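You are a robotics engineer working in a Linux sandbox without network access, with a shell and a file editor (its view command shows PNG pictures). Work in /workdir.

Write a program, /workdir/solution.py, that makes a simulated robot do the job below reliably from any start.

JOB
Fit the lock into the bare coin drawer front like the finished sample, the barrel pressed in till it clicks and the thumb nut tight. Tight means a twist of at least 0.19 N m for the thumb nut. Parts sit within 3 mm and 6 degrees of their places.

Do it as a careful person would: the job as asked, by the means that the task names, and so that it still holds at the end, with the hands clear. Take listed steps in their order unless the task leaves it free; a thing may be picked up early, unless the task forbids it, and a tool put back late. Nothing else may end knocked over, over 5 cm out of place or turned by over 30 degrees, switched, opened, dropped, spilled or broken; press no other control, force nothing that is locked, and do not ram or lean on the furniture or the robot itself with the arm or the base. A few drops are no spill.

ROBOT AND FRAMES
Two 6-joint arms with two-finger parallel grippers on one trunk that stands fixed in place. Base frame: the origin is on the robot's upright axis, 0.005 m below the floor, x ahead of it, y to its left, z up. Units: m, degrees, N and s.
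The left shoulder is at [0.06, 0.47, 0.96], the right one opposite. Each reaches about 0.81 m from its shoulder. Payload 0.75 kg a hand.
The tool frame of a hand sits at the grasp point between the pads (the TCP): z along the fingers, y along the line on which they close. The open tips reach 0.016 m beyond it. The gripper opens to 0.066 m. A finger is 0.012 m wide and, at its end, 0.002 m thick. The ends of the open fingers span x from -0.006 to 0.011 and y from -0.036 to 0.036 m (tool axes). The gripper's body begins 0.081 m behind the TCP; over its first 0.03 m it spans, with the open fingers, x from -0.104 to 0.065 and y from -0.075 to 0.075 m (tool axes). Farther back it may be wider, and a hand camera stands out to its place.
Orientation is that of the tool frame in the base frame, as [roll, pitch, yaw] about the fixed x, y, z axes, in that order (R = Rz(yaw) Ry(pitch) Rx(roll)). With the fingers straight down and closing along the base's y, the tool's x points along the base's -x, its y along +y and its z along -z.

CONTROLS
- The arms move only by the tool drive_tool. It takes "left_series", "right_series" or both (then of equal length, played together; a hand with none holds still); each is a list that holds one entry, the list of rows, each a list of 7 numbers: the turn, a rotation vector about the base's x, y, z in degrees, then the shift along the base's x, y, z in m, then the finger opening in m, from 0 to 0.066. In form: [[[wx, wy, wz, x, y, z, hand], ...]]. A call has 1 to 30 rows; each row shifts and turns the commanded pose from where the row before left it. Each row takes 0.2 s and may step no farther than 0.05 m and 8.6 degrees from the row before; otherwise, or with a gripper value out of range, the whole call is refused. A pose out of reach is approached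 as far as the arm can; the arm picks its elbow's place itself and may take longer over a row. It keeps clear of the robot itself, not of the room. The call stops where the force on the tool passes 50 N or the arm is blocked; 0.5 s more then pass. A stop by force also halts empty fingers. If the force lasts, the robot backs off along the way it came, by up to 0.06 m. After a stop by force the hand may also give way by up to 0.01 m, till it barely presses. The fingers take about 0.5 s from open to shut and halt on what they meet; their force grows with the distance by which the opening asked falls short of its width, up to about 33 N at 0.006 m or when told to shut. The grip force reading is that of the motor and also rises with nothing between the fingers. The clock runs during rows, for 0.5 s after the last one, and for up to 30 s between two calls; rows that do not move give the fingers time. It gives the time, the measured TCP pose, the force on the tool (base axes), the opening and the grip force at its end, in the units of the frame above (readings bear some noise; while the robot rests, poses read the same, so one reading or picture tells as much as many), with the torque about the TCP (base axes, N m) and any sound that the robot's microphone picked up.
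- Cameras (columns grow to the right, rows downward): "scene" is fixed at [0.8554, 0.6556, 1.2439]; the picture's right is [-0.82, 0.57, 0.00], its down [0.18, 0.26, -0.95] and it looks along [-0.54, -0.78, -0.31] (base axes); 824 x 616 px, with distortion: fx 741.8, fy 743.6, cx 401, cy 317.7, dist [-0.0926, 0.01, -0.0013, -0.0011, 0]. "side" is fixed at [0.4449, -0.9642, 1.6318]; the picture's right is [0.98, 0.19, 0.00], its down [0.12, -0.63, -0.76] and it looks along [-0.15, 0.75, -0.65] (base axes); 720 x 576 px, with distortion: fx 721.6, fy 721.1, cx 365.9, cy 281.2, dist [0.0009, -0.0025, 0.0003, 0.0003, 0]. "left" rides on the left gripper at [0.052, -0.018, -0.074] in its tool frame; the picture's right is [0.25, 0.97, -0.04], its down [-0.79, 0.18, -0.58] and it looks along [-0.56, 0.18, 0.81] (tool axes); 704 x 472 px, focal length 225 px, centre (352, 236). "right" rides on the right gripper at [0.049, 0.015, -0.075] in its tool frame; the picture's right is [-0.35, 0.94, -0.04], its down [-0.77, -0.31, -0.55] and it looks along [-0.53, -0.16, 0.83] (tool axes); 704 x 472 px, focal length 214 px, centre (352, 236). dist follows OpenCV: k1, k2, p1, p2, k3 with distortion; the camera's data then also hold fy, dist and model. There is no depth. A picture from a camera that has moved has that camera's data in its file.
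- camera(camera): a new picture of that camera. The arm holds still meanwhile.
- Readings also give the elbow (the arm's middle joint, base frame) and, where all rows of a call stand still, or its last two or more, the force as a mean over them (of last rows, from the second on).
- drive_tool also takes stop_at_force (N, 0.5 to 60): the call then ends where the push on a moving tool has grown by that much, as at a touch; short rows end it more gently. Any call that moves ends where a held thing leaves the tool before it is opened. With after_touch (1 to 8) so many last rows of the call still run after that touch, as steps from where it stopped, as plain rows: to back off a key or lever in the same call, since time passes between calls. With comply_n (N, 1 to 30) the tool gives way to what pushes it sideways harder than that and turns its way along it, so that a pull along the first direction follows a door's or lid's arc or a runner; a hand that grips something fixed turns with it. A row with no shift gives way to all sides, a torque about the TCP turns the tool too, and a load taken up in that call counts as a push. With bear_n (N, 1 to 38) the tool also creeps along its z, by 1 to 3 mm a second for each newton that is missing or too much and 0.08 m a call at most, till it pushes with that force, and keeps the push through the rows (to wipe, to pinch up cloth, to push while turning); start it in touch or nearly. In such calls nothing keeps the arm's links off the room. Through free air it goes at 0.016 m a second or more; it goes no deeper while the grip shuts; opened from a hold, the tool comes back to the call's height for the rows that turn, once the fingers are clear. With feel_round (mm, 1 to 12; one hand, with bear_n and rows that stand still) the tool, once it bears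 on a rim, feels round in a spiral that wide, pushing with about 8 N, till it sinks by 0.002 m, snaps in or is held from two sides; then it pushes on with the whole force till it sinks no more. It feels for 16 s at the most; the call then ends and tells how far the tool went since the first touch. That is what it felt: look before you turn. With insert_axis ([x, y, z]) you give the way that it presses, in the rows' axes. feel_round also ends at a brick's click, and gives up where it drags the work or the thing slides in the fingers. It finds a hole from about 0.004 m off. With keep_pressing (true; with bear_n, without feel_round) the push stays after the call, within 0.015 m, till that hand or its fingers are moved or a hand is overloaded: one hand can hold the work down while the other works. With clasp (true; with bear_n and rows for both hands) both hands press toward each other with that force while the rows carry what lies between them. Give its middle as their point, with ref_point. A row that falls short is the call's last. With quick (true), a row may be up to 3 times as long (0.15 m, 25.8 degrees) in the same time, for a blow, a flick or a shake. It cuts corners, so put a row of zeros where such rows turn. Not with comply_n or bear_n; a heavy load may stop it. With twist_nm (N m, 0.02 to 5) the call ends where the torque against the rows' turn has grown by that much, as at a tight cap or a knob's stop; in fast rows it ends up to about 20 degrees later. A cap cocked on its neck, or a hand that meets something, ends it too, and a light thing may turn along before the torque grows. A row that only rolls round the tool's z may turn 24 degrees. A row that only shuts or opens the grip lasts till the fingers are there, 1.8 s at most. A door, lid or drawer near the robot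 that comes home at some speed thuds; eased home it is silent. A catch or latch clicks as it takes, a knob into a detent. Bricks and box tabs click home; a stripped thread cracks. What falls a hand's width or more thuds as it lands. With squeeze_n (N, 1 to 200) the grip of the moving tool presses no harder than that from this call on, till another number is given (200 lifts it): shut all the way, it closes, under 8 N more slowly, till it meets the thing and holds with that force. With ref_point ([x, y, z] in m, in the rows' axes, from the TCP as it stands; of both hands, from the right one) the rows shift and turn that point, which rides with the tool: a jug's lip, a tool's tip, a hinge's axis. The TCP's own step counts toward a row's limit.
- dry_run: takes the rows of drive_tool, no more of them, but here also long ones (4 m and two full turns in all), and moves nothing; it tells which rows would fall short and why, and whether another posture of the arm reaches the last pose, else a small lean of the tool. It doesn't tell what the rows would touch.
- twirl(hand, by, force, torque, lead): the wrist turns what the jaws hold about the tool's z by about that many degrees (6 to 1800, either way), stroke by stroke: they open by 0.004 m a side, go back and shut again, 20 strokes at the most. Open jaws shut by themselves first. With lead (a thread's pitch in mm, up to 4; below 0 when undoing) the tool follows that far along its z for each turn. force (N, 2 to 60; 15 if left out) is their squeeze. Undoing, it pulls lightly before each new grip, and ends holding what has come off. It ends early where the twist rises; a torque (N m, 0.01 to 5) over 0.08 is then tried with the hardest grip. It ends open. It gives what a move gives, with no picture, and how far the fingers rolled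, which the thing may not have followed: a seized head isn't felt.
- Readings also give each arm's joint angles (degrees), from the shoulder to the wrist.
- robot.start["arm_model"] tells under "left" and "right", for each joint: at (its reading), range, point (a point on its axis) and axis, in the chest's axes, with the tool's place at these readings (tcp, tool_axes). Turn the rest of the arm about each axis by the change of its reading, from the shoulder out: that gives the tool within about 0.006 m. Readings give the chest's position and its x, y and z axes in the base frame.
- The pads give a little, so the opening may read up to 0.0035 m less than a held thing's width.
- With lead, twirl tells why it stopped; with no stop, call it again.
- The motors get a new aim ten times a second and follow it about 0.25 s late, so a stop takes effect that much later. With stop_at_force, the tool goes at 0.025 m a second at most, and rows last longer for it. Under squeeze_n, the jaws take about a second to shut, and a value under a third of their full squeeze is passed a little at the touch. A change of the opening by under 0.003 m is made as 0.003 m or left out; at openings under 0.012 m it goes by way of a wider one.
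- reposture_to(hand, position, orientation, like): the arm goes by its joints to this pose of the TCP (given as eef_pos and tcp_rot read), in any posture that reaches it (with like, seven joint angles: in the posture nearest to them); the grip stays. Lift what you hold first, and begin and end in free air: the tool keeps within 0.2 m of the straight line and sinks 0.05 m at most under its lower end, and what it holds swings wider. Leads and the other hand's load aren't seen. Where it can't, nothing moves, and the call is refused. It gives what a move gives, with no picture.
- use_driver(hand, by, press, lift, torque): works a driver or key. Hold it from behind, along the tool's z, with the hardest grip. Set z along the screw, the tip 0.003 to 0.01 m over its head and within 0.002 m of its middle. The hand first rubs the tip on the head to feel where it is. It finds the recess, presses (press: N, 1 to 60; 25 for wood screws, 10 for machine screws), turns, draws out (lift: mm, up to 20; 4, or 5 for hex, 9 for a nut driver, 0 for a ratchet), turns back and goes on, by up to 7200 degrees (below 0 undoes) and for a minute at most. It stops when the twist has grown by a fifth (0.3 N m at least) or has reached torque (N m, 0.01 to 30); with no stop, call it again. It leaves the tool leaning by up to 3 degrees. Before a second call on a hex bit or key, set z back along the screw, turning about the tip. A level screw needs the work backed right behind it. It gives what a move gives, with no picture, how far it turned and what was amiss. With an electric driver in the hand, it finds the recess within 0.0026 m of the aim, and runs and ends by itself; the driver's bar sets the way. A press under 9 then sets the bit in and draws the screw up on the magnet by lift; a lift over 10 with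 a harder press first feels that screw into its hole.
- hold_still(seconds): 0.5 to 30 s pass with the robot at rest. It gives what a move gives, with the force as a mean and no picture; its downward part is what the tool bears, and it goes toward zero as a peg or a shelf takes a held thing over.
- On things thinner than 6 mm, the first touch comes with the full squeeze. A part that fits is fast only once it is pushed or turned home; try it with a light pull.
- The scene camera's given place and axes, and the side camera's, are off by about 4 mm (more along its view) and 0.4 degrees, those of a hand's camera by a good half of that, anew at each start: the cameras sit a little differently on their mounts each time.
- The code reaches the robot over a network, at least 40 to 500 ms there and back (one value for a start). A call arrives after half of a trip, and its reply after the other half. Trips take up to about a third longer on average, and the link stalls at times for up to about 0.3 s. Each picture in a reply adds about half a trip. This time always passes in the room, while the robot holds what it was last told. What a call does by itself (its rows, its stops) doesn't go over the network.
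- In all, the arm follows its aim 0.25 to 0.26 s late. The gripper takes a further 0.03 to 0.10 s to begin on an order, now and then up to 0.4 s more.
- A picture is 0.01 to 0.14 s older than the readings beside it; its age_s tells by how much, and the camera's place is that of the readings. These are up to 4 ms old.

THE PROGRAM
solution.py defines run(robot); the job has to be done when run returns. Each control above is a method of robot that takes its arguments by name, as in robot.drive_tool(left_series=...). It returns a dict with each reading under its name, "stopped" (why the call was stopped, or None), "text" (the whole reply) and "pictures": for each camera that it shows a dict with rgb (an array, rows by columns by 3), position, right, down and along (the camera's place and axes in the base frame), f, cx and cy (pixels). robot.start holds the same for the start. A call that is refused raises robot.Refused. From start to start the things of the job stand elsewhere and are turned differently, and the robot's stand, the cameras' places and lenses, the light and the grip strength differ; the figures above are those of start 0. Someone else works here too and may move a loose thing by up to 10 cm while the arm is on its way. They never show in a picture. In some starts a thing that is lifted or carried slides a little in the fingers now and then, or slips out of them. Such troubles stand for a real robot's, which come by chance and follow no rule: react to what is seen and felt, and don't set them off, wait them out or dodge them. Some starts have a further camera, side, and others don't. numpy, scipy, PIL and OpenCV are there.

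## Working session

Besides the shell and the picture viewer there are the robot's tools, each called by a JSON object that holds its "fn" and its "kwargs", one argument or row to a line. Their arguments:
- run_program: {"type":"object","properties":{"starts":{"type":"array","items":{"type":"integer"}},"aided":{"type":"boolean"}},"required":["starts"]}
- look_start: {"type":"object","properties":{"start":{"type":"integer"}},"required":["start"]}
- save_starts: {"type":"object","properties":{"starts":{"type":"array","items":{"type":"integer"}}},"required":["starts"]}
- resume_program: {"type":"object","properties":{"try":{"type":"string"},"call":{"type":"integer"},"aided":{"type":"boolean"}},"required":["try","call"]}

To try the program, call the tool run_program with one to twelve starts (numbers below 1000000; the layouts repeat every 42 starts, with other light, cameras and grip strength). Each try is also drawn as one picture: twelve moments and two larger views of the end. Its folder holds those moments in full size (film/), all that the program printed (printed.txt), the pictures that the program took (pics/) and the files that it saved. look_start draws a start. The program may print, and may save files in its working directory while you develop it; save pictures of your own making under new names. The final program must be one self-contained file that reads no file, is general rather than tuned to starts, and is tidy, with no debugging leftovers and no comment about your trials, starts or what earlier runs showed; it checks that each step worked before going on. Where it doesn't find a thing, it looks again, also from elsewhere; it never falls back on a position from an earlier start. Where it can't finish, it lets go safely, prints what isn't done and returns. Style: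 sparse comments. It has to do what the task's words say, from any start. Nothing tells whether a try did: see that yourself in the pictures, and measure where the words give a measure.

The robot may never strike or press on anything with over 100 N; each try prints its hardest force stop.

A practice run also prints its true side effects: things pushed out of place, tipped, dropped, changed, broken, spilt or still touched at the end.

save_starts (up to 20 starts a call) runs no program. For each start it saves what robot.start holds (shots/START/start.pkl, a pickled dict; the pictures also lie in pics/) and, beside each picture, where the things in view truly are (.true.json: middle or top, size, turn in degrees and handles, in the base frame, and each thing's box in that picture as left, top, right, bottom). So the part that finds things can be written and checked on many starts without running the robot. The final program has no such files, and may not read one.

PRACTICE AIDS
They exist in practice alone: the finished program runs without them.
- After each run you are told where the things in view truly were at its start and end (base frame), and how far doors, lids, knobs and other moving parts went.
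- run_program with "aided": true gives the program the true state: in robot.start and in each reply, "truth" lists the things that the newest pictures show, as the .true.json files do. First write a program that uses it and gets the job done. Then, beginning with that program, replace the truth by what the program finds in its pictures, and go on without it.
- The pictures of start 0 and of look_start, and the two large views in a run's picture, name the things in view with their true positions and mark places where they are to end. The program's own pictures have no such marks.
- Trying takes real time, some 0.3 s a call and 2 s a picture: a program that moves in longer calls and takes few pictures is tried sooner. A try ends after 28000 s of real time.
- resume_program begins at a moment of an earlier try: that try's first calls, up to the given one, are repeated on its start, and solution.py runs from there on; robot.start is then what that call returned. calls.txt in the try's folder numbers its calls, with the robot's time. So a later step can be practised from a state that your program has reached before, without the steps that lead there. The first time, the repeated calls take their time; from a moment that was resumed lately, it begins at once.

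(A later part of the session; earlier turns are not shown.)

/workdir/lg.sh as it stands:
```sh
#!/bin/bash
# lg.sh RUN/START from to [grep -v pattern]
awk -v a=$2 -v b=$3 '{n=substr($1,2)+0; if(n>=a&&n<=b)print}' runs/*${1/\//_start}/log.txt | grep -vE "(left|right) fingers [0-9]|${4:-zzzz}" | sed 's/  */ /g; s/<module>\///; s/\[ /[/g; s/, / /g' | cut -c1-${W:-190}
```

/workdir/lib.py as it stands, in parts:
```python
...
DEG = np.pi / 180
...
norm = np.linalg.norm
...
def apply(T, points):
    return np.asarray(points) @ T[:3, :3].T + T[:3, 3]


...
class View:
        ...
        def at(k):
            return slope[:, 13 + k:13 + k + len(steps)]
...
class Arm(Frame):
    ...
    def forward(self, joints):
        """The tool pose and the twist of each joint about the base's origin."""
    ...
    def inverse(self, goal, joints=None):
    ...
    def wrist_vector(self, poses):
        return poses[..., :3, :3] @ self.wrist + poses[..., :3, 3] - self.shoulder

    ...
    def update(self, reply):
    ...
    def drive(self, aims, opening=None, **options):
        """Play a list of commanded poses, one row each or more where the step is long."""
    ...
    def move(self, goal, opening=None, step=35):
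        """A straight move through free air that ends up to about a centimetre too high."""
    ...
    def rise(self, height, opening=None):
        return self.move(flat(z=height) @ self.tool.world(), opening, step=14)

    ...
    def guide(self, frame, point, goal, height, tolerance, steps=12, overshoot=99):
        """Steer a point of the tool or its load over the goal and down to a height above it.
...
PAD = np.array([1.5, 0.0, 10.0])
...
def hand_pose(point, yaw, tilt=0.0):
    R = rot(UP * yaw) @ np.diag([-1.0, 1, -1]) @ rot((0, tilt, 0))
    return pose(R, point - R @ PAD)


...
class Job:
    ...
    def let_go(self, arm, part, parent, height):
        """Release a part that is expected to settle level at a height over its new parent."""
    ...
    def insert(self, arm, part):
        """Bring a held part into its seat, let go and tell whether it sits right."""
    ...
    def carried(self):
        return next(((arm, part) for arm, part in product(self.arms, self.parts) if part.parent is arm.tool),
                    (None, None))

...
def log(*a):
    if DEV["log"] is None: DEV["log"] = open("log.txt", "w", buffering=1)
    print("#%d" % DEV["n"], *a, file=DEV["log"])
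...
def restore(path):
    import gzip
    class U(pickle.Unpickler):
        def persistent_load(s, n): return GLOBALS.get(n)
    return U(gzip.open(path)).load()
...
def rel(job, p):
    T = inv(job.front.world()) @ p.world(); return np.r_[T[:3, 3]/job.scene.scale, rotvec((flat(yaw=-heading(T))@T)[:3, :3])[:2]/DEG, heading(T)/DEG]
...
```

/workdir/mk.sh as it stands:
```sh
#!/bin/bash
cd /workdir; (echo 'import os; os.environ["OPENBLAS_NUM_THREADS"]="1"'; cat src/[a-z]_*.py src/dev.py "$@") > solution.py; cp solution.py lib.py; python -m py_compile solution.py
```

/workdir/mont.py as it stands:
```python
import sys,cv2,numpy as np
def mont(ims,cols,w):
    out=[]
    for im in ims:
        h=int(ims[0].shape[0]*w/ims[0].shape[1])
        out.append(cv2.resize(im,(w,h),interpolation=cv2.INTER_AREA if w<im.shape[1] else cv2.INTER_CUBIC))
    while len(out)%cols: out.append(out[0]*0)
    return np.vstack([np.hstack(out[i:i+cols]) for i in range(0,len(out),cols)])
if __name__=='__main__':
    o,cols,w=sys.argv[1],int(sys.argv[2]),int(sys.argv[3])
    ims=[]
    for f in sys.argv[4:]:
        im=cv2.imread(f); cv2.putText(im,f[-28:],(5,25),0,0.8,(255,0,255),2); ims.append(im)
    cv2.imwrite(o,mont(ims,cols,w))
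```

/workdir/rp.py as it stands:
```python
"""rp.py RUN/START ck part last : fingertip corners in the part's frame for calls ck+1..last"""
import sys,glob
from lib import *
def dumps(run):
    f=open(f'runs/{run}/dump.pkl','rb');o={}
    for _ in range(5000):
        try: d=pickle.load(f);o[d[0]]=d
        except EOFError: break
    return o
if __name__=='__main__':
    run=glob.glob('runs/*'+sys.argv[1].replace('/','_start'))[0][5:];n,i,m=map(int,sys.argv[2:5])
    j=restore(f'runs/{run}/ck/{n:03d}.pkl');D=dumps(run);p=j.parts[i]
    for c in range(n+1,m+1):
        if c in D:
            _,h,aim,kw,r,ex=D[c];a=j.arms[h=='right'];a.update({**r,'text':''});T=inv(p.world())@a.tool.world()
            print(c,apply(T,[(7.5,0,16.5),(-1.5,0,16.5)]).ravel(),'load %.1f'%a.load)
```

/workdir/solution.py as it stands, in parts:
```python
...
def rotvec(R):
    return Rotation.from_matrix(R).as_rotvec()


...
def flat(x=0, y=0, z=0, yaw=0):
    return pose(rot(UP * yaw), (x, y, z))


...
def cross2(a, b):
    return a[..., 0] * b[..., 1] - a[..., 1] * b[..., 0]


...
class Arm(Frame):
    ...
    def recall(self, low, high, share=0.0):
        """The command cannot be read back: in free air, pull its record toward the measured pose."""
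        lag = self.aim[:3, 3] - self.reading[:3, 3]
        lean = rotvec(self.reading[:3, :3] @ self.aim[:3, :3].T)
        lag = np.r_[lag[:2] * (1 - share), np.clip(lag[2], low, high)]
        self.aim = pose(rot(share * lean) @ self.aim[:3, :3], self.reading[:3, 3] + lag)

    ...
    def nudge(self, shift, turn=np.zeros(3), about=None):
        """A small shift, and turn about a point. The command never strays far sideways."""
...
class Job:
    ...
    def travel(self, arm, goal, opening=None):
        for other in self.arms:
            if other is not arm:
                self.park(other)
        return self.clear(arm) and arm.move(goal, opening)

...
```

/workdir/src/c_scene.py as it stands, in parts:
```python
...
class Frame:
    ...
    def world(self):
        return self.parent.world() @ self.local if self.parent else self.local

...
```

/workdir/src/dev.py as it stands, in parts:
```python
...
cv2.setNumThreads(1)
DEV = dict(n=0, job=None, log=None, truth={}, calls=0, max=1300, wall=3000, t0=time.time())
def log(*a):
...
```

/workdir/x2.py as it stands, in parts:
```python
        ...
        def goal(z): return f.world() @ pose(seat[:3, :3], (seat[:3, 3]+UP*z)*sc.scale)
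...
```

```bash
cd /workdir && python ov.py 023/14 50 58 70 2>&1 | tail -3; cp tmp/a.png tmp/b.png; python ov.py 023/11 266 269 395 2>&1 | tail -3; python -c "
import cv2,numpy as np
cv2.imwrite('/workdir/tmp/a.png',np.vstack([cv2.imread('/workdir/tmp/b.png'),cv2.imread('/workdir/tmp/a.png')]))"; ./lg.sh 023/14 48 70 | cut -c1-130
```

```text
  File "/workdir/ov.py", line 8, in pic
    i=[int(l.split()[0]) for l in open(f'runs/{run}/calls.txt') if 'camera' in l].index(n)
ValueError: 58 is not in list
#48 >> find barrel
#48 see right barrel 0.45 d [-0.1 -0.3 1.3] [-0.1 1.7 1.7] k0.930
#48 << find barrel True [453.4 -218.3 861.6] 73 TIPPED1 cpu 0.8
#48 >> inspect barrel
#49 travel/move t68 [481.1 -223.4 936.8] lag [2.7 -1.3 3.1] F [-8.2 -4.4 -1.0] M 0.04 w60.1 g0
#50 >> find barrel
#50 see right barrel 0.42 d [0.0 -0.1 -0.1] [0.5 -0.2 -0.6] k0.930
#50 << find barrel True [453.6 -218.2 861.4] 72 TIPPED1 cpu 0.5
#50 << inspect barrel True [453.6 -218.2 861.4] 72 TIPPED1 cpu 0.5
#50 << search barrel [453.6 -218.2 861.4] 72 TIPPED1 TRUE 461,-211,864 y-103 t90 cpu 1.4
#50 >> check_fitted
#51 rise/move t70 [481.5 -223.5 950.8] lag [-0.6 -0.1 15.9] F [-0.6 0.3 -5.3] M -0.03 w60.1 g0
#52 travel/move t72 [453.7 -97.7 963.4] lag [-3.6 1.0 3.4] F [-11.8 -10.6 -4.5] M 0.01 w60.1 g0
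#53 see right front 0.56/0.56 d [-0.1 0.2 0.1] [-0.3 0.2 1.0] k0.931
#53 << check_fitted cpu 0.3
#53 >> plan barrel
#53 << plan barrel [454.2 -218.0 860.9] 72 TIPPED1 cpu 0.5
#53 >> pick right barrel
#54 travel/move t75 [459.2 -207.9 965.9] lag [-0.2 -3.4 1.6] F [-0.9 0.0 1.4] M -0.03 w60.1 g0
#55 see right barrel 0.49/0.50 d [-0.3 -0.1 0.0] [1.2 0.0 -1.1] k0.931
#56 pick/move t76 [458.8 -209.8 923.8] lag [0.6 -0.2 5.4] F [1.0 2.2 0.8] M -0.09 w31.1 g0
#57 guide/nudge t78 [459.8 -210.5 915.2] lag [-0.4 0.3 6.7] F [9.4 7.6 0.4] M -0.09 w31.1 g0
#58 guide/nudge t78 [459.7 -210.9 908.4] lag [-0.5 1.0 10.5] F [13.8 12.2 -0.4] M -0.1 w31.1 g0
#59 see right barrel 0.54/0.54 d [-0.1 0.2 -0.1] [0.2 -0.7 -1.2] k0.932
#60 guide/nudge t80 [460.3 -210.2 896.3] lag [-0.7 1.0 4.3] F [7.2 5.8 1.6] M -0.08 w31.1 g0
#61 guide/nudge t81 [460.2 -209.8 893.9] lag [-0.5 0.9 0.6] F [-7.5 -6.1 0.9] M 0.05 w31.1 g0
#62 guide/nudge t82 [460.1 -209.8 891.1] lag [-0.1 0.8 -0.2] F [-5.5 -6.0 2.0] M -0.03 w31.1 g0
#63 guide/nudge t82 [460.2 -209.7 890.9] lag [0.1 0.7 -3.1] F [-11.8 -9.7 4.7] M 0.02 w31.0 g0
#64 pick/grip t84 [460.2 -209.8 890.9] lag [0.1 0.8 -3.1] F [-11.9 -9.6 4.2] M 0.08 w31.0 g0
#65 rise/move t85 [459.0 -210.3 927.2] lag [0.4 0.1 16.7] F [1.2 -0.1 -4.9] M 0.08 w31.1 g0
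#65 << pick right barrel False [454.5 -218.4 860.0] 72 TIPPED1 cpu 0.4
#65 >> search barrel
#66 rise/move t86 [459.8 -209.9 953.5] lag [-1.3 -0.6 7.5] F [-6.3 -6.4 -4.3] M 0.14 w31.1 g0
#67 travel/move t89 [478.3 -227.8 985.0] lag [-1.9 -1.0 10.3] F [11.7 7.0 3.2] M 0.03 w60.1 g0
#68 >> find barrel
#68 see right barrel 0.46 d [-0.0 -0.3 -0.7] [-0.4 0.1 0.3] k0.932
#68 << find barrel True [453.8 -219.7 860.2] 71 TIPPED1 cpu 0.9
#68 >> inspect barrel
#69 travel/move t92 [484.1 -224.0 942.7] lag [0.1 -0.2 -4.0] F [1.5 1.7 3.6] M -0.01 w60.1 g0
#70 >> find barrel
#70 << find barrel False [453.8 -219.7 860.2] 71 TIPPED1 cpu 0.5
#70 << inspect barrel False [453.8 -219.7 860.2] 71 TIPPED1 cpu 0.5Traceback (most recent call last):
  File "<string>", line 3, in <module>
    cv2.imwrite('/workdir/tmp/a.png',np.vstack([cv2.imread('/workdir/tmp/b.png'),cv2.imread('/workdir/tmp/a.png')]))
                                     ~~~~~~~~~^^^^^^^^^^^^^^^^^^^^^^^^^^^^^^^^^^^^^^^^^^^^^^^^^^^^^^^^^^^^^^^^^^^^^
    return _nx.concatenate(arrs, 0, dtype=dtype, casting=casting)
           ~~~~~~~~~~~~~~~^^^^^^^^^^^^^^^^^^^^^^^^^^^^^^^^^^^^^^^
ValueError: all the input array dimensions except for the concatenation axis must match exactly, but along dimension 1, the array at index 0 has size 1200 and the array at index 1 has size 1800
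```

View /workdir/tmp/a.png

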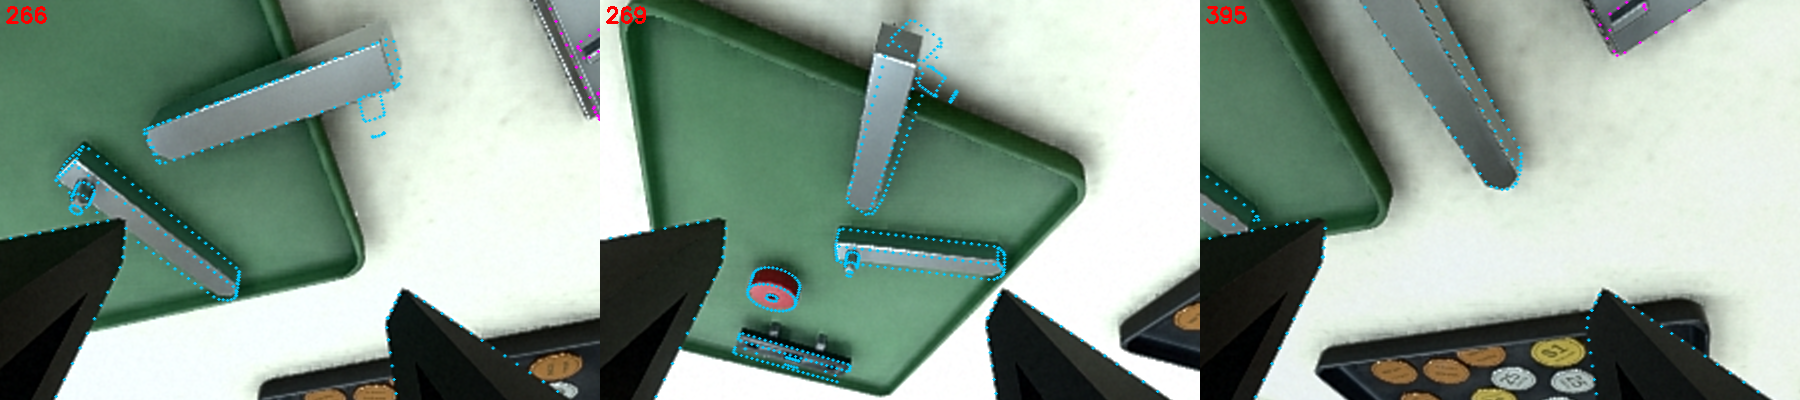

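```bash
cd /workdir && python ov.py 023/14 50 59 70 2>&1 | tail -3; python rp.py 023/14 59 0 63 2>&1 | tail -4
```

```text
60 [-9.0  0.0 20.3 -1.8  0.0 14.9] load -0.2
61 [-8.6  0.3 17.8 -1.4  0.2 12.5] load 2.8
62 [-8.7  0.4 15.1 -1.5  0.4  9.7] load 3.6
63 [-8.7  0.3 15.0 -1.5  0.3  9.5] load 7.8
```

View /workdir/tmp/a.png

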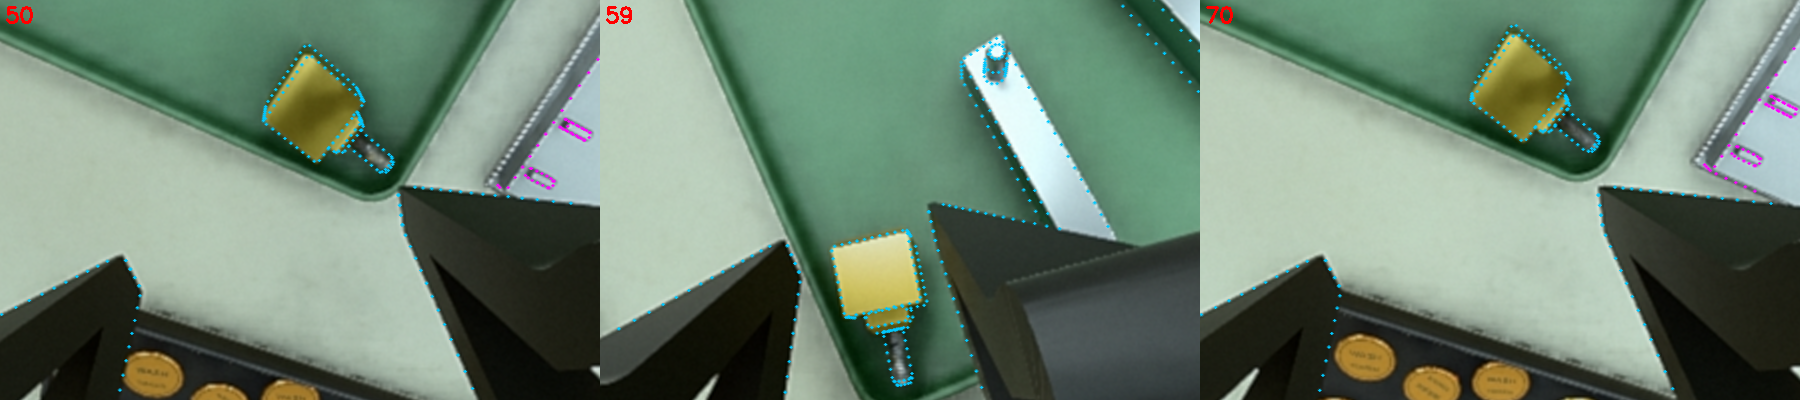

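```bash
cd /workdir && ./lg.sh 023/19 355 640 | grep -E "see left bar|rel bar|<< (pick|insert)|/relax" | sed -E 's/ k[01]\.[0-9]*//; s/ t[0-9]+ .*//; s/see left //' | awk '/ d \[-?0.0 -?0.0 -?0.0\]/{print $1,$3;next}{print}' | cut -c1-80 | tr '\n' ' '
```

```text
#358 bar 0.56/0.57 d [0.3 -0.3 0.1] [0.6 0.7 -0.1] #365 << pick left bar True [345.8 19.3 919.3] -42 cpu 0.5 #367 bar 0.58/0.58 d [-0.5 0.4 -0.0] [-0.2 -0.2 0.6] #367 rel bar [-33.5 -24.0 78.7 -2.0 -1.1 -180.0] #376 0.45/0.47 #376 rel bar [-31.3 -27.0 19.4 -0.1 0.4 179.8] #380 bar 0.45/0.51 d [-0.4 -1.0 0.2] [0.6 -0.0 -0.6] #380 rel bar [-32.1 -28.8 16.2 0.1 -0.9 -179.7] #381 insert/relax #391 0.50/0.50 #391 rel bar [-32.0 -27.9 23.5 0.4 -0.2 179.6] #398 0.51/0.53 #398 rel bar [-33.4 -28.8 16.4 0.5 -0.3 -180.0] #399 insert/relax #409 0.49/0.50 #409 rel bar [-31.6 -26.4 24.8 -0.1 0.0 -179.8] #419 0.49/0.50 #419 rel bar [-31.4 -27.7 16.4 0.3 -0.1 179.9] #420 insert/relax #430 0.52/0.51 #430 rel bar [-32.5 -26.6 24.0 0.3 -0.0 180.0] #440 0.51/0.52 #440 rel bar [-32.9 -28.9 16.2 0.9 -0.4 180.0] #441 insert/relax #442 << insert left bar False [435.4 79.0 875.7] -97 PROP2 cpu 2.7 #445 0.64/0.64 #450 let_go/relax #456 bar 0.64 d [-0.1 0.0 1.7] [-0.8 0.2 0.5] #458 bar 0.64 d [-0.2 -0.0 1.6] [0.2 -0.0 -0.1] #462 bar 0.54/0.54 d [-0.6 0.4 0.2] [-1.7 -1.5 -3.1] #470 bar 0.57/0.58 d [-0.5 0.1 -0.1] [-1.5 -0.7 -0.5] #481 << pick left bar True [487.6 118.9 932.7] -90 cpu 0.5 #483 bar 0.42/0.50 d [0.4 -1.0 0.2] [2.8 0.1 2.7] #483 rel bar [36.6 29.5 70.5 4.2 -3.6 0.9] #492 0.50/0.52 #492 rel bar [32.5 27.4 20.7 0.3 -0.3 0.1] #501 0.49/0.49 #501 rel bar [30.6 27.7 17.8 -0.0 0.2 0.0] #510 0.52/0.53 #510 rel bar [29.7 26.4 16.7 -0.2 0.6 0.5] #511 insert/relax #521 0.49/0.49 #521 rel bar [30.8 26.9 26.6 -0.4 0.4 -0.4] #528 0.54/0.54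 #528 rel bar [29.6 26.5 16.7 -0.3 0.4 0.0] #529 insert/relax #539 0.49/0.52 #539 rel bar [31.0 26.8 21.6 -0.0 0.1 0.1] #548 0.51/0.54 #548 rel bar [29.5 24.8 17.5 -0.8 0.6 0.7] #549 insert/relax #559 0.51/0.51 #559 rel bar [29.7 27.6 28.5 -0.3 0.5 -0.1] #568 0.49/0.50 #568 rel bar [29.8 25.4 17.1 -0.5 0.2 0.5] #569 insert/relax #579 0.50/0.52 #579 rel bar [31.6 27.9 29.4 -0.1 0.1 0.1] #588 0.51/0.54 #588 rel bar [29.3 25.2 17.2 -1.0 0.7 0.3] #589 insert/relax #590 << insert left bar False [387.9 149.2 882.9] 84 PROP3 cpu 3.1 #593 0.52/0.52 #596 let_go/relax #601 bar 0.62 d [0.1 0.0 3.2] [-0.4 -0.0 0.3] #603 bar 0.55 d [0.0 0.1 3.2] [0.2 0.4 -0.3] #608 bar 0.51/0.52 d [-0.2 0.2 -0.3] [-1.1 -0.8 -0.6] #614 bar 0.48/0.48 d [-0.2 0.1 -0.3] [-0.0 -0.3 -0.6] #620 << pick left bar True [388.8 218.6 925.5] 158 cpu 0.4 #622 bar 0.46/0.46 d [0.1 0.1 -0.3] [0.2 -0.1 0.3] #622 rel bar [33.4 27.6 78.0 1.6 1.4 0.1] #628 0.47/0.49 #628 rel bar [31.3 26.9 22.3 -0.1 -0.1 -0.3] #633 0.51/0.49 #633 rel bar [31.0 26.7 11.8 -0.1 0.1 -0.5] #634 let_go/relax #638 bar 0.47/0.48 d [-0.1 0.0 0.6] [0.6 -0.3 -0.2] #638 rel bar [31.1 27.3 12.0 -0.0 0.0 -0.1] #638 << insert left bar True [382.5 155.3 865.5] 83 rel [31.1 27.3 12.0 -0.0 0.0 
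```

```bash
cd /workdir && cat > ro.py <<'E'
"""ro.py RUN/START ck last : held part's pose in the front's frame at each call"""
from rp import *
run=glob.glob('runs/*'+sys.argv[1].replace('/','_start'))[0][5:];D=dumps(run)
for arg in sys.argv[2:]:
  n,m=map(int,arg.split('-'));j=restore(f'runs/{run}/ck/{n:03d}.pkl');a,p=j.carried();R=j.front.world()[:3,:3].T
  print('radial',R[:2]@a.wrist_vector(a.reading)/norm(a.wrist_vector(a.reading)[:2]),'reach %.0f'%norm(a.wrist_vector(a.reading)),rel(j,p))
  for c in range(n+1,m+1):
    if c in D:
        _,h,aim,kw,r,ex=D[c];q=a.joints;a.update({**r,'text':''});print(c,rel(j,p)[:3],'lag',R@(aim-a.reading)[:3,3],'qlag',(a.inverse(aim,a.joints)-a.joints)[:5]/DEG,'dq',' '.join('%.2f'%x if abs(x)>.02 else '.' for x in (a.joints-q)[:5]/DEG),'L%.0f'%a.load)
E
python ro.py 023/19 501-510 521-528 539-548 2>&1 | sed 's/  */ /g; s/\[ /[/g' | tail -40
```

```text
radial [-0.6 -0.8] reach 455 [30.6 27.7 17.8 -0.0 0.2 0.0]
502 [31.6 27.6 17.9] lag [-1.7 -2.3 -0.1] qlag [0.2 -0.1 0.3 -0.3 -1.3] dq 0.02 -0.03 . -0.35 0.12 L1
503 [30.9 26.6 17.9] lag [-1.3 -1.6 -0.1] qlag [0.1 -0.2 0.5 -0.2 -1.3] dq . 0.21 -0.33 . 0.12 L1
504 [30.9 26.6 17.9] lag [-1.0 -1.2 -0.1] qlag [0.1 -0.3 0.6 -0.1 -1.3] dq . . . . . L1
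505 [30.9 26.6 18.0] lag [-0.7 -0.8 -0.1] qlag [0.1 -0.3 0.6 0.0 -1.3] dq . . . . . L-0
506 [31.3 27.1 17.2] lag [-0.8 -0.9 0.7] qlag [0.0 -0.4 0.6 0.1 -1.2] dq -0.03 . 0.14 0.07 -0.07 L-1
507 [30.6 26.9 17.1] lag [-0.1 -0.7 -2.2] qlag [-0.0 -0.1 0.7 0.1 -1.3] dq 0.04 -0.06 0.15 0.08 -0.37 L5
508 [30.0 27.0 17.1] lag [0.9 -0.5 -5.2] qlag [-0.1 0.2 0.8 -0.0 -1.4] dq . . 0.05 0.20 -0.13 L4
509 [29.6 26.6 16.8] lag [2.2 0.1 -7.9] qlag [-0.1 0.4 0.9 -0.3 -1.4] dq -0.06 0.05 . 0.19 -0.18 L11
radial [-0.6 -0.8] reach 457 [30.8 26.9 26.6 -0.4 0.4 -0.4]
522 [31.7 27.2 21.7] lag [-1.4 -0.0 -1.1] qlag [0.2 0.5 -0.5 -0.1 0.4] dq . 0.58 0.10 -0.15 -0.21 L1
523 [30.1 25.6 18.4] lag [0.0 1.7 -2.7] qlag [0.1 0.4 -0.1 0.0 0.4] dq 0.09 0.49 -0.04 -0.06 -0.78 L2
524 [29.8 26.0 18.2] lag [1.2 2.4 -2.5] qlag [0.1 0.3 0.0 -0.1 0.6] dq . . 0.07 0.15 -0.03 L1
525 [30.9 28.3 17.7] lag [1.2 0.9 -2.0] qlag [0.0 0.2 0.1 -0.2 0.1] dq . 0.04 0.02 0.10 0.66 L1
526 [30.8 26.9 16.8] lag [1.6 1.6 -4.1] qlag [0.0 0.2 0.4 -0.2 -0.2] dq -0.08 0.03 0.16 . -0.61 L3
527 [29.5 26.6 16.6] lag [3.2 2.0 -6.8] qlag [-0.1 0.5 0.7 -0.2 -0.2] dq 0.13 -0.04 0.14 . -0.51 L9
radial [-0.6 -0.8] reach 457 [31.0 26.8 21.6 -0.0 0.1 0.1]
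540 [31.0 26.7 21.6] lag [0.1 0.1 -1.1] qlag [0.0 0.7 -0.9 -0.2 1.3] dq . . -0.02 . . L3
541 [30.8 26.4 21.6] lag [0.3 0.8 -1.1] qlag [0.1 0.7 -0.9 -0.3 1.5] dq . . 0.04 0.04 -0.16 L1
542 [31.6 27.2 20.7] lag [-0.1 0.6 -0.1] qlag [0.1 0.4 -0.7 -0.2 1.1] dq 0.03 0.23 -0.21 -0.15 0.53 L0
543 [30.0 25.4 20.1] lag [1.2 2.5 -3.5] qlag [0.0 0.6 -0.3 -0.0 1.0] dq 0.06 . 0.19 . -0.99 L2
544 [30.0 26.1 17.1] lag [2.0 3.1 -3.8] qlag [-0.0 0.6 -0.3 0.0 1.3] dq 0.02 0.20 0.34 0.10 -0.45 L5
545 [30.0 26.4 17.1] lag [2.8 3.5 -3.8] qlag [-0.0 0.5 -0.1 -0.1 1.3] dq -0.06 . 0.02 0.19 0.07 L5
546 [30.0 26.4 17.2] lag [3.3 3.8 -6.9] qlag [0.0 0.7 0.3 -0.3 0.7] dq -0.07 0.03 -0.05 0.16 0.07 L7
547 [29.6 24.7 17.5] lag [3.7 5.3 -10.3] qlag [0.1 1.1 0.3 -0.3 0.9] dq -0.04 -0.16 0.22 -0.05 -0.75 L14
```

```bash
cd /workdir
cat > x7.py <<'E'
def run(robot):
    j=Job(robot);a=j.arms[0]
    G=hand_pose(np.array([420,150,985.]),-0.7);a.move(G)
    def step(k,d,n=1):
        q=a.inverse(a.aim,a.joints);q0=a.joints;e=np.eye(6)[k]*d*DEG
        a.drive([a.forward(q+e*(i+1)/n)[0] for i in range(n)]);return (a.joints-q0)/DEG
    for k,d in ((0,.06),(2,.15),(3,.15),(4,.1)):
        o=np.array([step(k,s*d) for s in [1]*10+[-1]*16]);log('J',k,*['%.0f'%(x*100) for x in o[:,k]],'| others',*['%.0f'%(x*100) for x in o.sum(0)])
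    for i in range(14):
        a.rise(12);o=a.guide(a.tool,PAD,G,0,.45,12);r=[]
        for d in (.6,.6,.6,.6):
            dq=step(1,d,3);e=apply(a.tool.world(),PAD)-apply(G,PAD);r.append(dq)
            if e[2]<o[2]-6: break
        log('D',o,len(r),e-o,*['%.0f'%(x*100) for x in np.sum(r,0)])
E
./mk.sh x7.py
```

```text
(no output)
```

{"fn": "run_program", "kwargs": {
  "starts": [5],
  "aided": true
}}

```text
start 5: the program ran to its end; ended at 255 s after 237 calls; force stops 0; side effects: none; picture: runs/024_start5/film.png
truly, at the start (base frame, m): bare coin drawer front middle [0.489, 0.116, 0.859], turned -92.0 degrees; locking bar middle [0.472, -0.132, 0.865], turned -21.0 degrees; locking bar middle [0.524, -0.095, 0.865], turned 103.0 degrees; lock cam middle [0.515, -0.262, 0.866], turned -116.0 degrees; lock barrel middle [0.533, -0.198, 0.875], turned 32.0 degrees; thumb nut middle [0.475, -0.181, 0.862], turned -61.0 degrees; lock sample middle [0.481, 0.285, 0.879], turned -96.0 degrees; green parts tray middle [0.498, -0.175, 0.858], turned -83.0 degrees
truly, at the end (base frame, m): bare coin drawer front middle [0.489, 0.116, 0.859], turned -92.0 degrees; locking bar middle [0.472, -0.132, 0.865], turned -21.0 degrees; locking bar middle [0.524, -0.095, 0.865], turned 103.0 degrees; lock cam middle [0.515, -0.262, 0.866], turned -116.0 degrees; lock barrel middle [0.533, -0.198, 0.875], turned 32.0 degrees; thumb nut middle [0.475, -0.181, 0.862], turned -61.0 degrees; lock sample middle [0.481, 0.285, 0.879], turned -96.0 degrees; room key card middle [0.646, 0.127, 0.851], turned 73.0 degrees; laundry token middle [0.688, -0.002, 0.856], turned -178.0 degrees; room key card middle [0.725, 0.238, 0.851], turned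 -86.0 degrees; dollar coin middle [0.683, -0.036, 0.856], turned 125.0 degrees; quarter coin middle [0.716, -0.002, 0.856], turned 103.0 degrees; green parts tray middle [0.498, -0.175, 0.858], turned -83.0 degrees; lint brush middle [0.762, 0.133, 0.867], turned 105.0 degrees; laundry token middle [0.679, -0.075, 0.856], turned 110.0 degrees; quarter coin middle [0.713, -0.033, 0.856], turned 18.0 degrees
```

```bash
cd /workdir && grep -E "^#[0-9]+ (J|D) " runs/024_start5/log.txt | sed 's/  */ /g'
```

```text
#27 J 0 0 -0 0 -0 0 10 7 -0 0 5 0 0 0 0 0 0 -15 0 -7 0 -12 0 -10 0 -8 0 | others -30 36 -37 10 -9 -20
#53 J 2 1 -3 36 25 15 -3 0 45 5 36 9 3 -4 -30 0 -20 -46 -15 -9 -13 -9 1 0 -48 -10 -21 | others -13 4 -57 -11 3 -13
#79 J 3 0 40 0 0 0 40 -0 40 0 0 0 0 0 -20 -0 0 -30 -10 -20 -10 -20 0 -30 0 -20 0 | others -10 -2 1 -40 -18 9
#105 J 4 0 0 0 19 0 11 0 38 0 0 0 0 7 0 0 0 -57 0 0 0 0 -38 0 0 0 -40 | others 1 3 -3 -31 -60 11
#113 D [ 0.1 0.4 -1.6] 3 [ -0.2 -0.7 -11.8] 1 137 5 14 -2 11
#122 D [-0.1 0.0 -0.4] 4 [-0.2 0.3 -8.9] 19 71 56 -47 -45 22
#132 D [ 0.1 0.4 -2.7] 4 [-0.1 0.0 -9.1] -0 91 27 2 -18 -0
#143 D [-0.2 -0.3 0.5] 4 [-0.5 0.0 -8.9] 2 100 8 3 11 -8
#151 D [ 0.4 0.2 -0.5] 4 [-0.6 0.6 -9.8] 12 83 53 -28 -26 3
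#159 D [ 0.2 0.2 -0.3] 4 [ 0.4 0.6 -8.8] 3 82 36 -28 -27 4
#167 D [0.3 0.1 0.9] 3 [-1.6 0.4 -6.1] -5 5 109 31 -75 54
#176 D [-0.1 0.2 -2.2] 3 [-0.8 -0.4 -8.9] 17 93 20 -17 -3 27
#185 D [ 0.3 -0.0 -0.9] 4 [ 0.5 0.0 -9.0] -1 101 10 -7 -10 -1
#200 D [ 0.1 0.3 -0.3] 4 [ 0.5 1.7 -9.2] -15 67 68 -9 -45 -25
#209 D [ 0.0 -0.4 -0.2] 4 [-0.5 0.2 -8.3] 1 71 44 3 -25 -19
#218 D [0.0 0.1 0.2] 4 [ -0.2 -0.3 -10.5] -2 104 33 13 -27 -2
#226 D [ 0.1 -0.1 -0.3] 4 [ 0.6 0.9 -8.2] -0 54 69 -29 -63 1
#237 D [ 0.4 -0.0 -0.4] 4 [-0.7 0.4 -8.6] 1 57 72 2 -49 1
```

```bash
cd /workdir && cat > at.sh <<'E'
#!/bin/bash
# at.sh RUN/START from to part : looks during insertion attempts
./lg.sh $1 $2 $3 | grep -E "see (left|right) $4|rel $4|<< (pick|insert)|/relax" | sed -E 's/ k[01]\.[0-9]*//; s/ t[0-9]+ .*//; s/see (left|right) [a-z]+ //; s/^#[0-9]+ rel [a-z]+ //; s/^#[0-9]+ insert.relax/MISS/; s/^#[0-9]+ let_go.relax/LETGO/; s/(<< [a-z]+) [a-z]+ [a-z]+ ([A-Za-z]+).*/\1 \2/' | awk '/ d \[-?0.0 -?0.0 -?0.0\]/{print $1,$2;next}{print}' | cut -c1-80 | tr '\n' ' '; echo
E
chmod +x at.sh; ./at.sh 023/19 1012 1185 nut; ./at.sh 023/5 955 1050 nut; ./at.sh 023/11 100 183 barrel; ./at.sh 023/5 430 680 bar
```

```text
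#1015 0.68/0.68 d [0.1 0.1 -0.0] [-0.8 0.2 -0.4] #1022 0.63/0.63 d [0.1 0.1 0.1] [-0.9 0.3 0.2] #1028 << pick True #1030 0.39/0.51 d [4.8 0.1 0.0] [-0.1 1.1 0.1] [-1.1 0.9 67.9 5.6 -0.5 -46.0] #1037 0.44/0.45 [0.5 0.1 50.6 -0.3 0.2 -44.9] #1044 0.45/0.43 [-2.0 -0.9 45.7 -0.3 0.3 -45.0] MISS #1055 0.45/0.44 [0.3 -0.5 48.2 -0.1 0.1 -45.1] #1062 0.45/0.42 [-0.4 -0.7 45.5 -0.4 -0.1 -45.2] MISS #1073 0.44/0.43 [0.3 -0.1 49.8 -0.1 0.1 -45.0] #1081 0.42/0.46 [-1.4 -1.7 45.6 -0.6 -0.2 -45.1] MISS #1092 0.44/0.46 [0.7 -1.1 50.6 -0.5 0.0 -44.9] #1099 0.42/0.43 [0.4 -1.2 45.5 -0.6 0.0 -45.1] MISS #1101 << insert False #1104 0.46/0.47 LETGO #1113 0.66 d [-0.2 -0.2 0.3] [-1.1 1.0 1.2] #1115 0.61 d [-0.0 -0.1 -0.0] [-0.6 -0.6 0.2] #1121 0.68/0.69 d [-0.1 -0.3 0.0] [1.9 0.2 0.6] #1127 0.53/0.53 d [-0.1 -0.1 -0.0] [0.2 0.0 0.5] #1146 << pick True #1148 0.46/0.53 d [-4.8 -0.2 0.0] [0.1 -0.6 -0.4] [2.6 -1.0 77.1 -6.4 -1.4 135.5] #1157 0.44/0.42 [0.7 1.5 47.1 -1.4 -0.6 134.6] #1166 0.48/0.47 [-0.6 -0.5 47.6 -0.9 -0.5 134.9] #1179 0.53/0.52 [1.4 1.4 37.0 -0.1 -0.1 135.0] LETGO #1184 0.57/0.55 d [-0.2 -0.0 0.0] [-0.1 1.5 0.2] [0.9 0.4 35.6 -0.0 -0.0 135.0] #1184 << insert True 
#957 0.68/0.69 d [0.1 -0.0 0.3] [0.4 -0.2 -0.8] #970 0.52/0.52 d [0.1 0.1 0.3] [0.8 0.3 -1.2] #977 << pick True #979 0.47/0.51 d [0.7 0.0 -0.0] [-0.1 0.5 -0.5] [-1.8 -0.6 72.0 -0.6 0.0 -112.5] #988 0.47/0.45 [-0.2 0.4 51.6 -0.0 -0.0 -111.9] #994 0.41/0.45 [-0.9 -1.0 41.8 -0.7 -0.5 -112.1] MISS #1005 0.41/0.47 d [-6.7 -0.3 0.0] [-0.1 -0.8 -0.4] [-0.4 0.5 47.3 -6.7 -0.5 -112.2] #1021 0.48/0.49 [-1.9 -0.6 41.9 -0.5 -1.0 -112.7] MISS #1032 0.47/0.51 [1.1 0.1 48.6 0.1 -0.3 -112.3] #1043 0.46/0.48 [-0.3 0.3 32.6 -0.1 -0.4 -112.4] LETGO #1048 0.44/0.51 d [0.0 -1.9 0.0] [-2.3 -1.0 -1.9] [-1.4 0.6 33.7 0.0 -1.8 -112.2] #1048 <<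 insert True 
#101 0.70/0.70 d [0.3 0.1 -0.3] [-0.2 0.8 0.0] #105 0.65/0.65 d [0.1 0.0 -0.0] [0.4 0.5 0.1] #114 << pick True #116 0.65/0.65 d [-0.2 -0.1 0.0] [0.2 0.0 -0.0] [1.6 1.6 73.0 -0.2 1.2 90.6] #125 0.65/0.65 [2.5 0.9 23.9 -0.4 -0.2 89.8] #134 0.63/0.62 [-0.9 1.0 17.5 -0.0 -0.3 90.1] #140 0.59/0.57 [2.5 1.0 11.4 -0.4 -0.6 90.0] MISS #152 0.66/0.66 [0.7 3.0 22.7 -0.5 -0.5 90.1] #161 0.62/0.62 [0.4 -0.4 18.7 -0.3 -0.2 89.9] #169 0.58/0.58 [-0.0 0.8 9.2 -0.5 -0.6 90.1] LETGO #182 0.46/0.51 d [-0.2 -0.0 0.0] [-1.7 0.0 -0.0] [-0.2 0.2 4.5 -0.1 -0.0 90.3] #182 << insert True 
#441 0.53/0.53 #448 << pick True #450 0.53/0.55 d [0.1 0.2 -0.2] [0.7 -0.1 0.5] [31.3 32.1 72.3 4.6 -0.1 -0.4] #458 0.48/0.48 [30.3 26.5 23.9 -0.1 -0.0 0.0] #466 0.42/0.40 [30.6 25.0 16.6 -0.5 0.3 0.0] MISS #477 0.44/0.44 [30.3 27.9 25.7 -0.0 0.4 -0.2] #484 0.46/0.47 [31.6 27.6 21.0 0.1 -0.1 -0.0] #494 0.40/0.40 [29.6 25.5 16.5 -0.3 0.3 -0.2] MISS #505 0.49/0.49 [33.5 26.5 25.8 -0.4 -0.2 0.2] #514 0.46/0.48 [30.4 26.9 21.2 -0.1 0.1 -0.5] #533 0.41/0.42 [30.7 24.9 16.5 -0.3 0.4 0.0] MISS #544 0.51/0.51 [31.5 27.4 24.4 -0.2 0.2 -0.3] #553 0.44/0.45 [29.9 24.3 16.6 -0.6 0.6 0.5] MISS #564 0.51/0.53 [32.0 25.9 29.1 -0.2 0.1 0.2] #584 0.39/0.41 [30.6 25.4 16.5 -0.5 0.4 -0.0] MISS #586 << insert False #589 0.55/0.56 LETGO #601 0.65 d [0.3 -0.2 -1.2] [-1.0 -1.5 -0.9] #603 0.61 d [0.1 -0.0 -0.8] [-0.4 -0.9 -0.2] #608 0.55/0.55 d [0.2 -0.2 -0.1] [0.9 0.7 -1.5] #615 0.56/0.55 d [0.2 0.1 -0.1] [0.2 0.2 -0.7] #620 << pick True #622 0.59/0.59 d [0.0 0.2 0.2] [1.6 -0.1 0.2] [35.6 26.6 69.5 0.9 -0.2 -0.0] #631 0.44/0.46 [30.2 26.4 22.2 -0.3 0.3 0.2] #639 0.45/0.45 [31.3 27.7 22.0 0.1 0.1 -0.1] #651 0.46/0.45 [30.4 26.8 15.7 -0.3 0.4 -0.1] MISS #662 0.43/0.43 [32.0 26.4 22.1 -0.2 0.2 -0.1] #673 0.48/0.46 [30.8 26.2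 12.2 -0.7 0.6 0.1] LETGO #678 0.50/0.59 d [0.5 -0.9 -0.2] [2.2 2.8 0.5] [31.2 27.2 12.4 0.4 -0.9 -0.0] #678 << insert True 
```

```bash
cd /workdir && python ro.py 023/5 458-466 484-494 544-553 2>&1 | sed 's/  */ /g; s/\[ /[/g' | tail -40; python ro.py 023/19 1055-1062 1073-1081 2>&1 | sed 's/  */ /g; s/\[ /[/g' | tail -20
```

```text
radial [-0.6 -0.8] reach 474 [30.3 26.5 23.9 -0.1 -0.0 0.0]
459 [29.9 25.6 23.4] lag [0.6 -0.0 -3.3] qlag [0.4 0.1 0.3 -1.4 -0.7] dq . . 0.18 0.04 -0.54 L3
460 [30.6 27.7 21.7] lag [0.9 -1.0 -1.6] qlag [0.3 0.1 -0.0 -1.4 -0.3] dq 0.03 -0.03 0.38 0.14 . L1
461 [31.3 27.0 21.6] lag [0.6 -0.7 -1.4] qlag [0.4 0.1 -0.1 -1.7 -0.2] dq -0.19 0.06 -0.04 0.20 0.06 L1
462 [31.8 27.2 19.1] lag [0.2 -0.6 -3.7] qlag [0.5 0.2 0.2 -1.6 -0.8] dq . 0.27 . -0.07 . L4
463 [31.6 26.2 16.7] lag [0.1 0.4 -4.3] qlag [0.6 0.2 0.4 -1.6 -0.9] dq . 0.27 0.06 -0.04 -0.47 L3
464 [30.8 25.2 16.6] lag [0.7 1.9 -6.9] qlag [0.6 0.4 0.6 -1.5 -0.9] dq 0.04 . 0.10 . -0.51 L6
465 [30.8 25.0 16.5] lag [1.0 3.4 -6.8] qlag [0.6 0.4 0.5 -1.5 -0.3] dq -0.02 -0.04 0.11 0.09 -0.18 L9
radial [-0.6 -0.8] reach 473 [31.6 27.6 21.0 0.1 -0.1 -0.0]
485 [31.6 27.6 21.0] lag [0.2 -0.2 -0.2] qlag [0.2 0.2 -0.5 -0.8 0.6] dq . . . . . L2
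486 [32.0 27.9 19.3] lag [-0.4 -0.8 1.5] qlag [0.2 0.1 -0.5 -0.8 0.4] dq -0.04 0.19 . 0.05 0.03 L1
487 [32.0 27.8 19.3] lag [-0.9 -1.2 1.5] qlag [0.3 0.0 -0.4 -0.8 0.2] dq . . . . -0.02 L2
488 [31.0 25.6 19.5] lag [-0.3 0.4 1.3] qlag [0.3 0.0 -0.4 -0.7 0.6] dq . . 0.03 -0.03 -0.70 L1
489 [30.9 26.0 19.5] lag [-0.0 1.0 1.3] qlag [0.2 0.0 -0.4 -0.7 0.8] dq 0.02 . . 0.04 0.06 L-0
490 [30.2 26.3 19.5] lag [0.8 1.4 -1.6] qlag [0.2 0.3 -0.3 -0.8 0.7] dq . . 0.06 0.26 -0.11 L2
491 [30.1 26.5 17.7] lag [1.6 1.8 -2.8] qlag [0.3 0.3 -0.1 -1.2 0.6] dq -0.09 0.26 -0.04 0.33 0.03 L1
492 [30.2 26.5 16.4] lag [2.3 2.2 -4.5] qlag [0.4 0.3 0.1 -1.4 0.4] dq 0.03 0.13 0.03 -0.08 -0.12 L4
493 [29.8 25.5 16.4] lag [3.5 3.6 -7.5] qlag [0.4 0.4 0.5 -1.5 0.2] dq 0.03 0.06 -0.10 -0.13 -0.17 L9
radial [-0.6 -0.8] reach 472 [31.5 27.4 24.4 -0.2 0.2 -0.3]
545 [31.0 27.1 24.0] lag [2.8 3.0 -2.5] qlag [-0.0 0.5 -0.5 -0.4 1.8] dq . . 0.15 0.16 -0.33 L2
546 [31.5 27.5 22.6] lag [2.5 2.5 -3.2] qlag [0.1 0.4 -0.3 -0.6 1.2] dq -0.08 0.21 -0.09 0.12 0.25 L1
547 [31.9 24.8 18.9] lag [2.2 4.7 -5.2] qlag [0.2 0.6 -0.2 -0.6 1.5] dq -0.10 0.32 0.27 -0.12 -1.08 L2
548 [32.0 25.6 17.5] lag [1.3 4.4 -2.6] qlag [0.3 0.4 -0.5 -0.6 1.7] dq 0.04 0.11 0.08 . . L2
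549 [31.9 25.5 17.3] lag [0.8 4.8 -2.4] qlag [0.4 0.4 -0.5 -0.6 1.7] dq . 0.03 . 0.04 . L3
550 [31.3 25.8 17.6] lag [0.9 4.6 -2.7] qlag [0.4 0.6 -0.7 -0.8 2.0] dq 0.02 -0.08 0.12 0.20 -0.17 L1
551 [31.1 25.7 16.4] lag [1.0 4.8 -4.5] qlag [0.4 0.6 -0.3 -0.7 1.4] dq 0.02 0.21 -0.11 -0.04 0.04 L3
552 [30.4 24.4 16.5] lag [1.7 6.0 -7.6] qlag [0.4 0.8 -0.1 -0.7 1.4] dq . . . . -0.43 L8
radial [-0.6 -0.8] reach 528 [0.3 -0.5 48.2 -0.1 0.1 -45.1]
1056 [0.2 -0.7 48.2] lag [0.6 1.3 -1.4] qlag [-0.0 1.0 -1.4 0.1 2.0] dq . -0.04 0.07 . -0.13 L3
1057 [0.2 -0.7 48.2] lag [0.3 1.7 -1.4] qlag [0.1 1.0 -1.4 0.0 2.0] dq . . . . . L1
1058 [0.7 -0.5 47.6] lag [-0.4 1.9 -0.7] qlag [0.1 0.9 -1.3 0.1 1.9] dq 0.05 0.06 0.03 -0.20 0.07 L2
1059 [0.7 -0.4 47.6] lag [-1.0 2.1 -0.7] qlag [0.2 0.9 -1.4 0.2 1.9] dq . . 0.02 . . L2
1060 [0.3 -0.1 47.6] lag [-1.1 2.0 -0.7] qlag [0.1 0.9 -1.4 0.3 1.9] dq 0.07 . . . . L1
1061 [-0.5 -0.9 45.4] lag [-0.6 2.8 -6.0] qlag [0.1 1.3 -1.0 0.4 1.5] dq . 0.03 0.37 0.05 -0.79 L10
radial [-0.6 -0.8] reach 528 [0.3 -0.1 49.8 -0.1 0.1 -45.0]
1074 [0.3 -0.1 49.7] lag [0.3 0.9 -0.9] qlag [0.1 1.0 -1.5 -0.2 2.0] dq . . . . . L2
1075 [0.3 -0.1 49.7] lag [0.1 0.6 -0.9] qlag [0.1 1.1 -1.7 -0.2 2.1] dq . . . . . L2
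1076 [-0.0 0.1 49.7] lag [0.3 0.0 -0.9] qlag [0.0 1.2 -1.8 -0.1 2.2] dq 0.13 . 0.03 -0.20 -0.04 L-0
1077 [0.1 0.1 49.7] lag [0.3 -0.5 -0.9] qlag [-0.1 1.3 -2.0 -0.0 2.3] dq . . 0.03 . . L1
1078 [0.1 0.1 49.7] lag [0.4 -1.0 -0.9] qlag [-0.1 1.4 -2.1 0.1 2.4] dq . . . . . L1
1079 [-0.8 -1.4 45.4] lag [1.3 0.0 -6.2] qlag [-0.2 1.5 -1.3 0.1 1.6] dq -0.04 0.41 0.14 0.02 -0.75 L7
1080 [-1.1 -2.0 45.4] lag [2.2 1.1 -11.6] qlag [-0.2 1.6 -0.5 0.2 0.9] dq -0.02 -0.09 0.14 0.03 -0.35 L16
```

```bash
cd /workdir && cat > x7.py <<'E'
def fine(self, shift, spin, about):
    twists = self.joint_twists
    J = np.r_[twists[2:3], twists[3:] + np.cross(twists[:3].T, about).T]
    step = np.zeros(6); use = [0, 1, 4, 5]
    step[use] = np.linalg.solve(J[:, use], np.r_[spin, shift])
    return self.drive([self.forward(self.inverse(self.aim, self.joints) + step)[0]])
def guideB(self, frame, point, goal, height, tolerance, steps=12, mode=1):
    for step in range(steps + 1):
        here = apply(frame.world(), point)
        offset = here - apply(goal, point)
        turn = rotvec(goal[:3, :3] @ frame.world()[:3, :3].T)
        miss, drop = norm(offset[:2]), offset[2] - height
        aligned = miss < tolerance and norm(turn) < 1.3 * DEG
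        if step == steps or (aligned and drop < 1) or (height < 0 and offset[2] < 0): return offset, step, norm(turn[:2]) / DEG
        if drop > 11: self.nudge(np.r_[-0.8 * offset[:2], 8 - drop], 0.8 * turn, here); continue
        drop = np.clip(drop, 1.5, 3) if drop >= 1 and miss < (2 * tolerance + 0.5 if mode < 2 else tolerance + 0.2 + 0.15 * max(offset[2], 0)) else 0
        shift = np.r_[-offset[:2] * (0.7 if miss < 4 else 0.9), -drop]
        if mode == 0 or norm(turn[:2]) > 1.3 * DEG: self.nudge(shift, 0.8 * turn, here)
        else: fine(self, shift, 0.8 * turn[2], here)
        if apply(frame.world(), point)[2] < here[2] - 2 and 0 < self.load < 4.5: self.recall(-4, 4)
def run(robot):
    j=Job(robot)
    for a,p,yaw,tilt in ((j.arms[0],(420,150),-.7,0),(j.arms[1],(480,-130),2.0,0),(j.arms[1],(560,-130),.6,-.35)):
        G=hand_pose(np.array([*p,950.]),yaw,tilt);j.travel(a,flat(z=30)@G)
        R={0:[],1:[],2:[]}
        for i in range(7):
            for m in R:
                a.rise(17);n=guideB(a,a.tool,PAD,G,6,.6,8,m)[1]+guideB(a,a.tool,PAD,G,5,.45,5,m)[1];o,k,t=guideB(a,a.tool,PAD,G,-8,.5,14,m)
                u=a.wrist_vector(a.reading)[:2];u/=norm(u);R[m].append((o[:2]@u,cross2(u,o[:2]),n+k,t,o[2]))
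        for m in R: r=np.array(R[m]);log('D',p,m,'rad',r[:,0],'tan',r[:,1],'n %.0f tilt %.1f z %.1f'%tuple(r[:,2:].mean(0)))
E
./mk.sh x7.py; sed -i 's/max=1300/max=2500/; s/wall=3000/wall=4500/' src/dev.py solution.py
```

```text
(no output)
```

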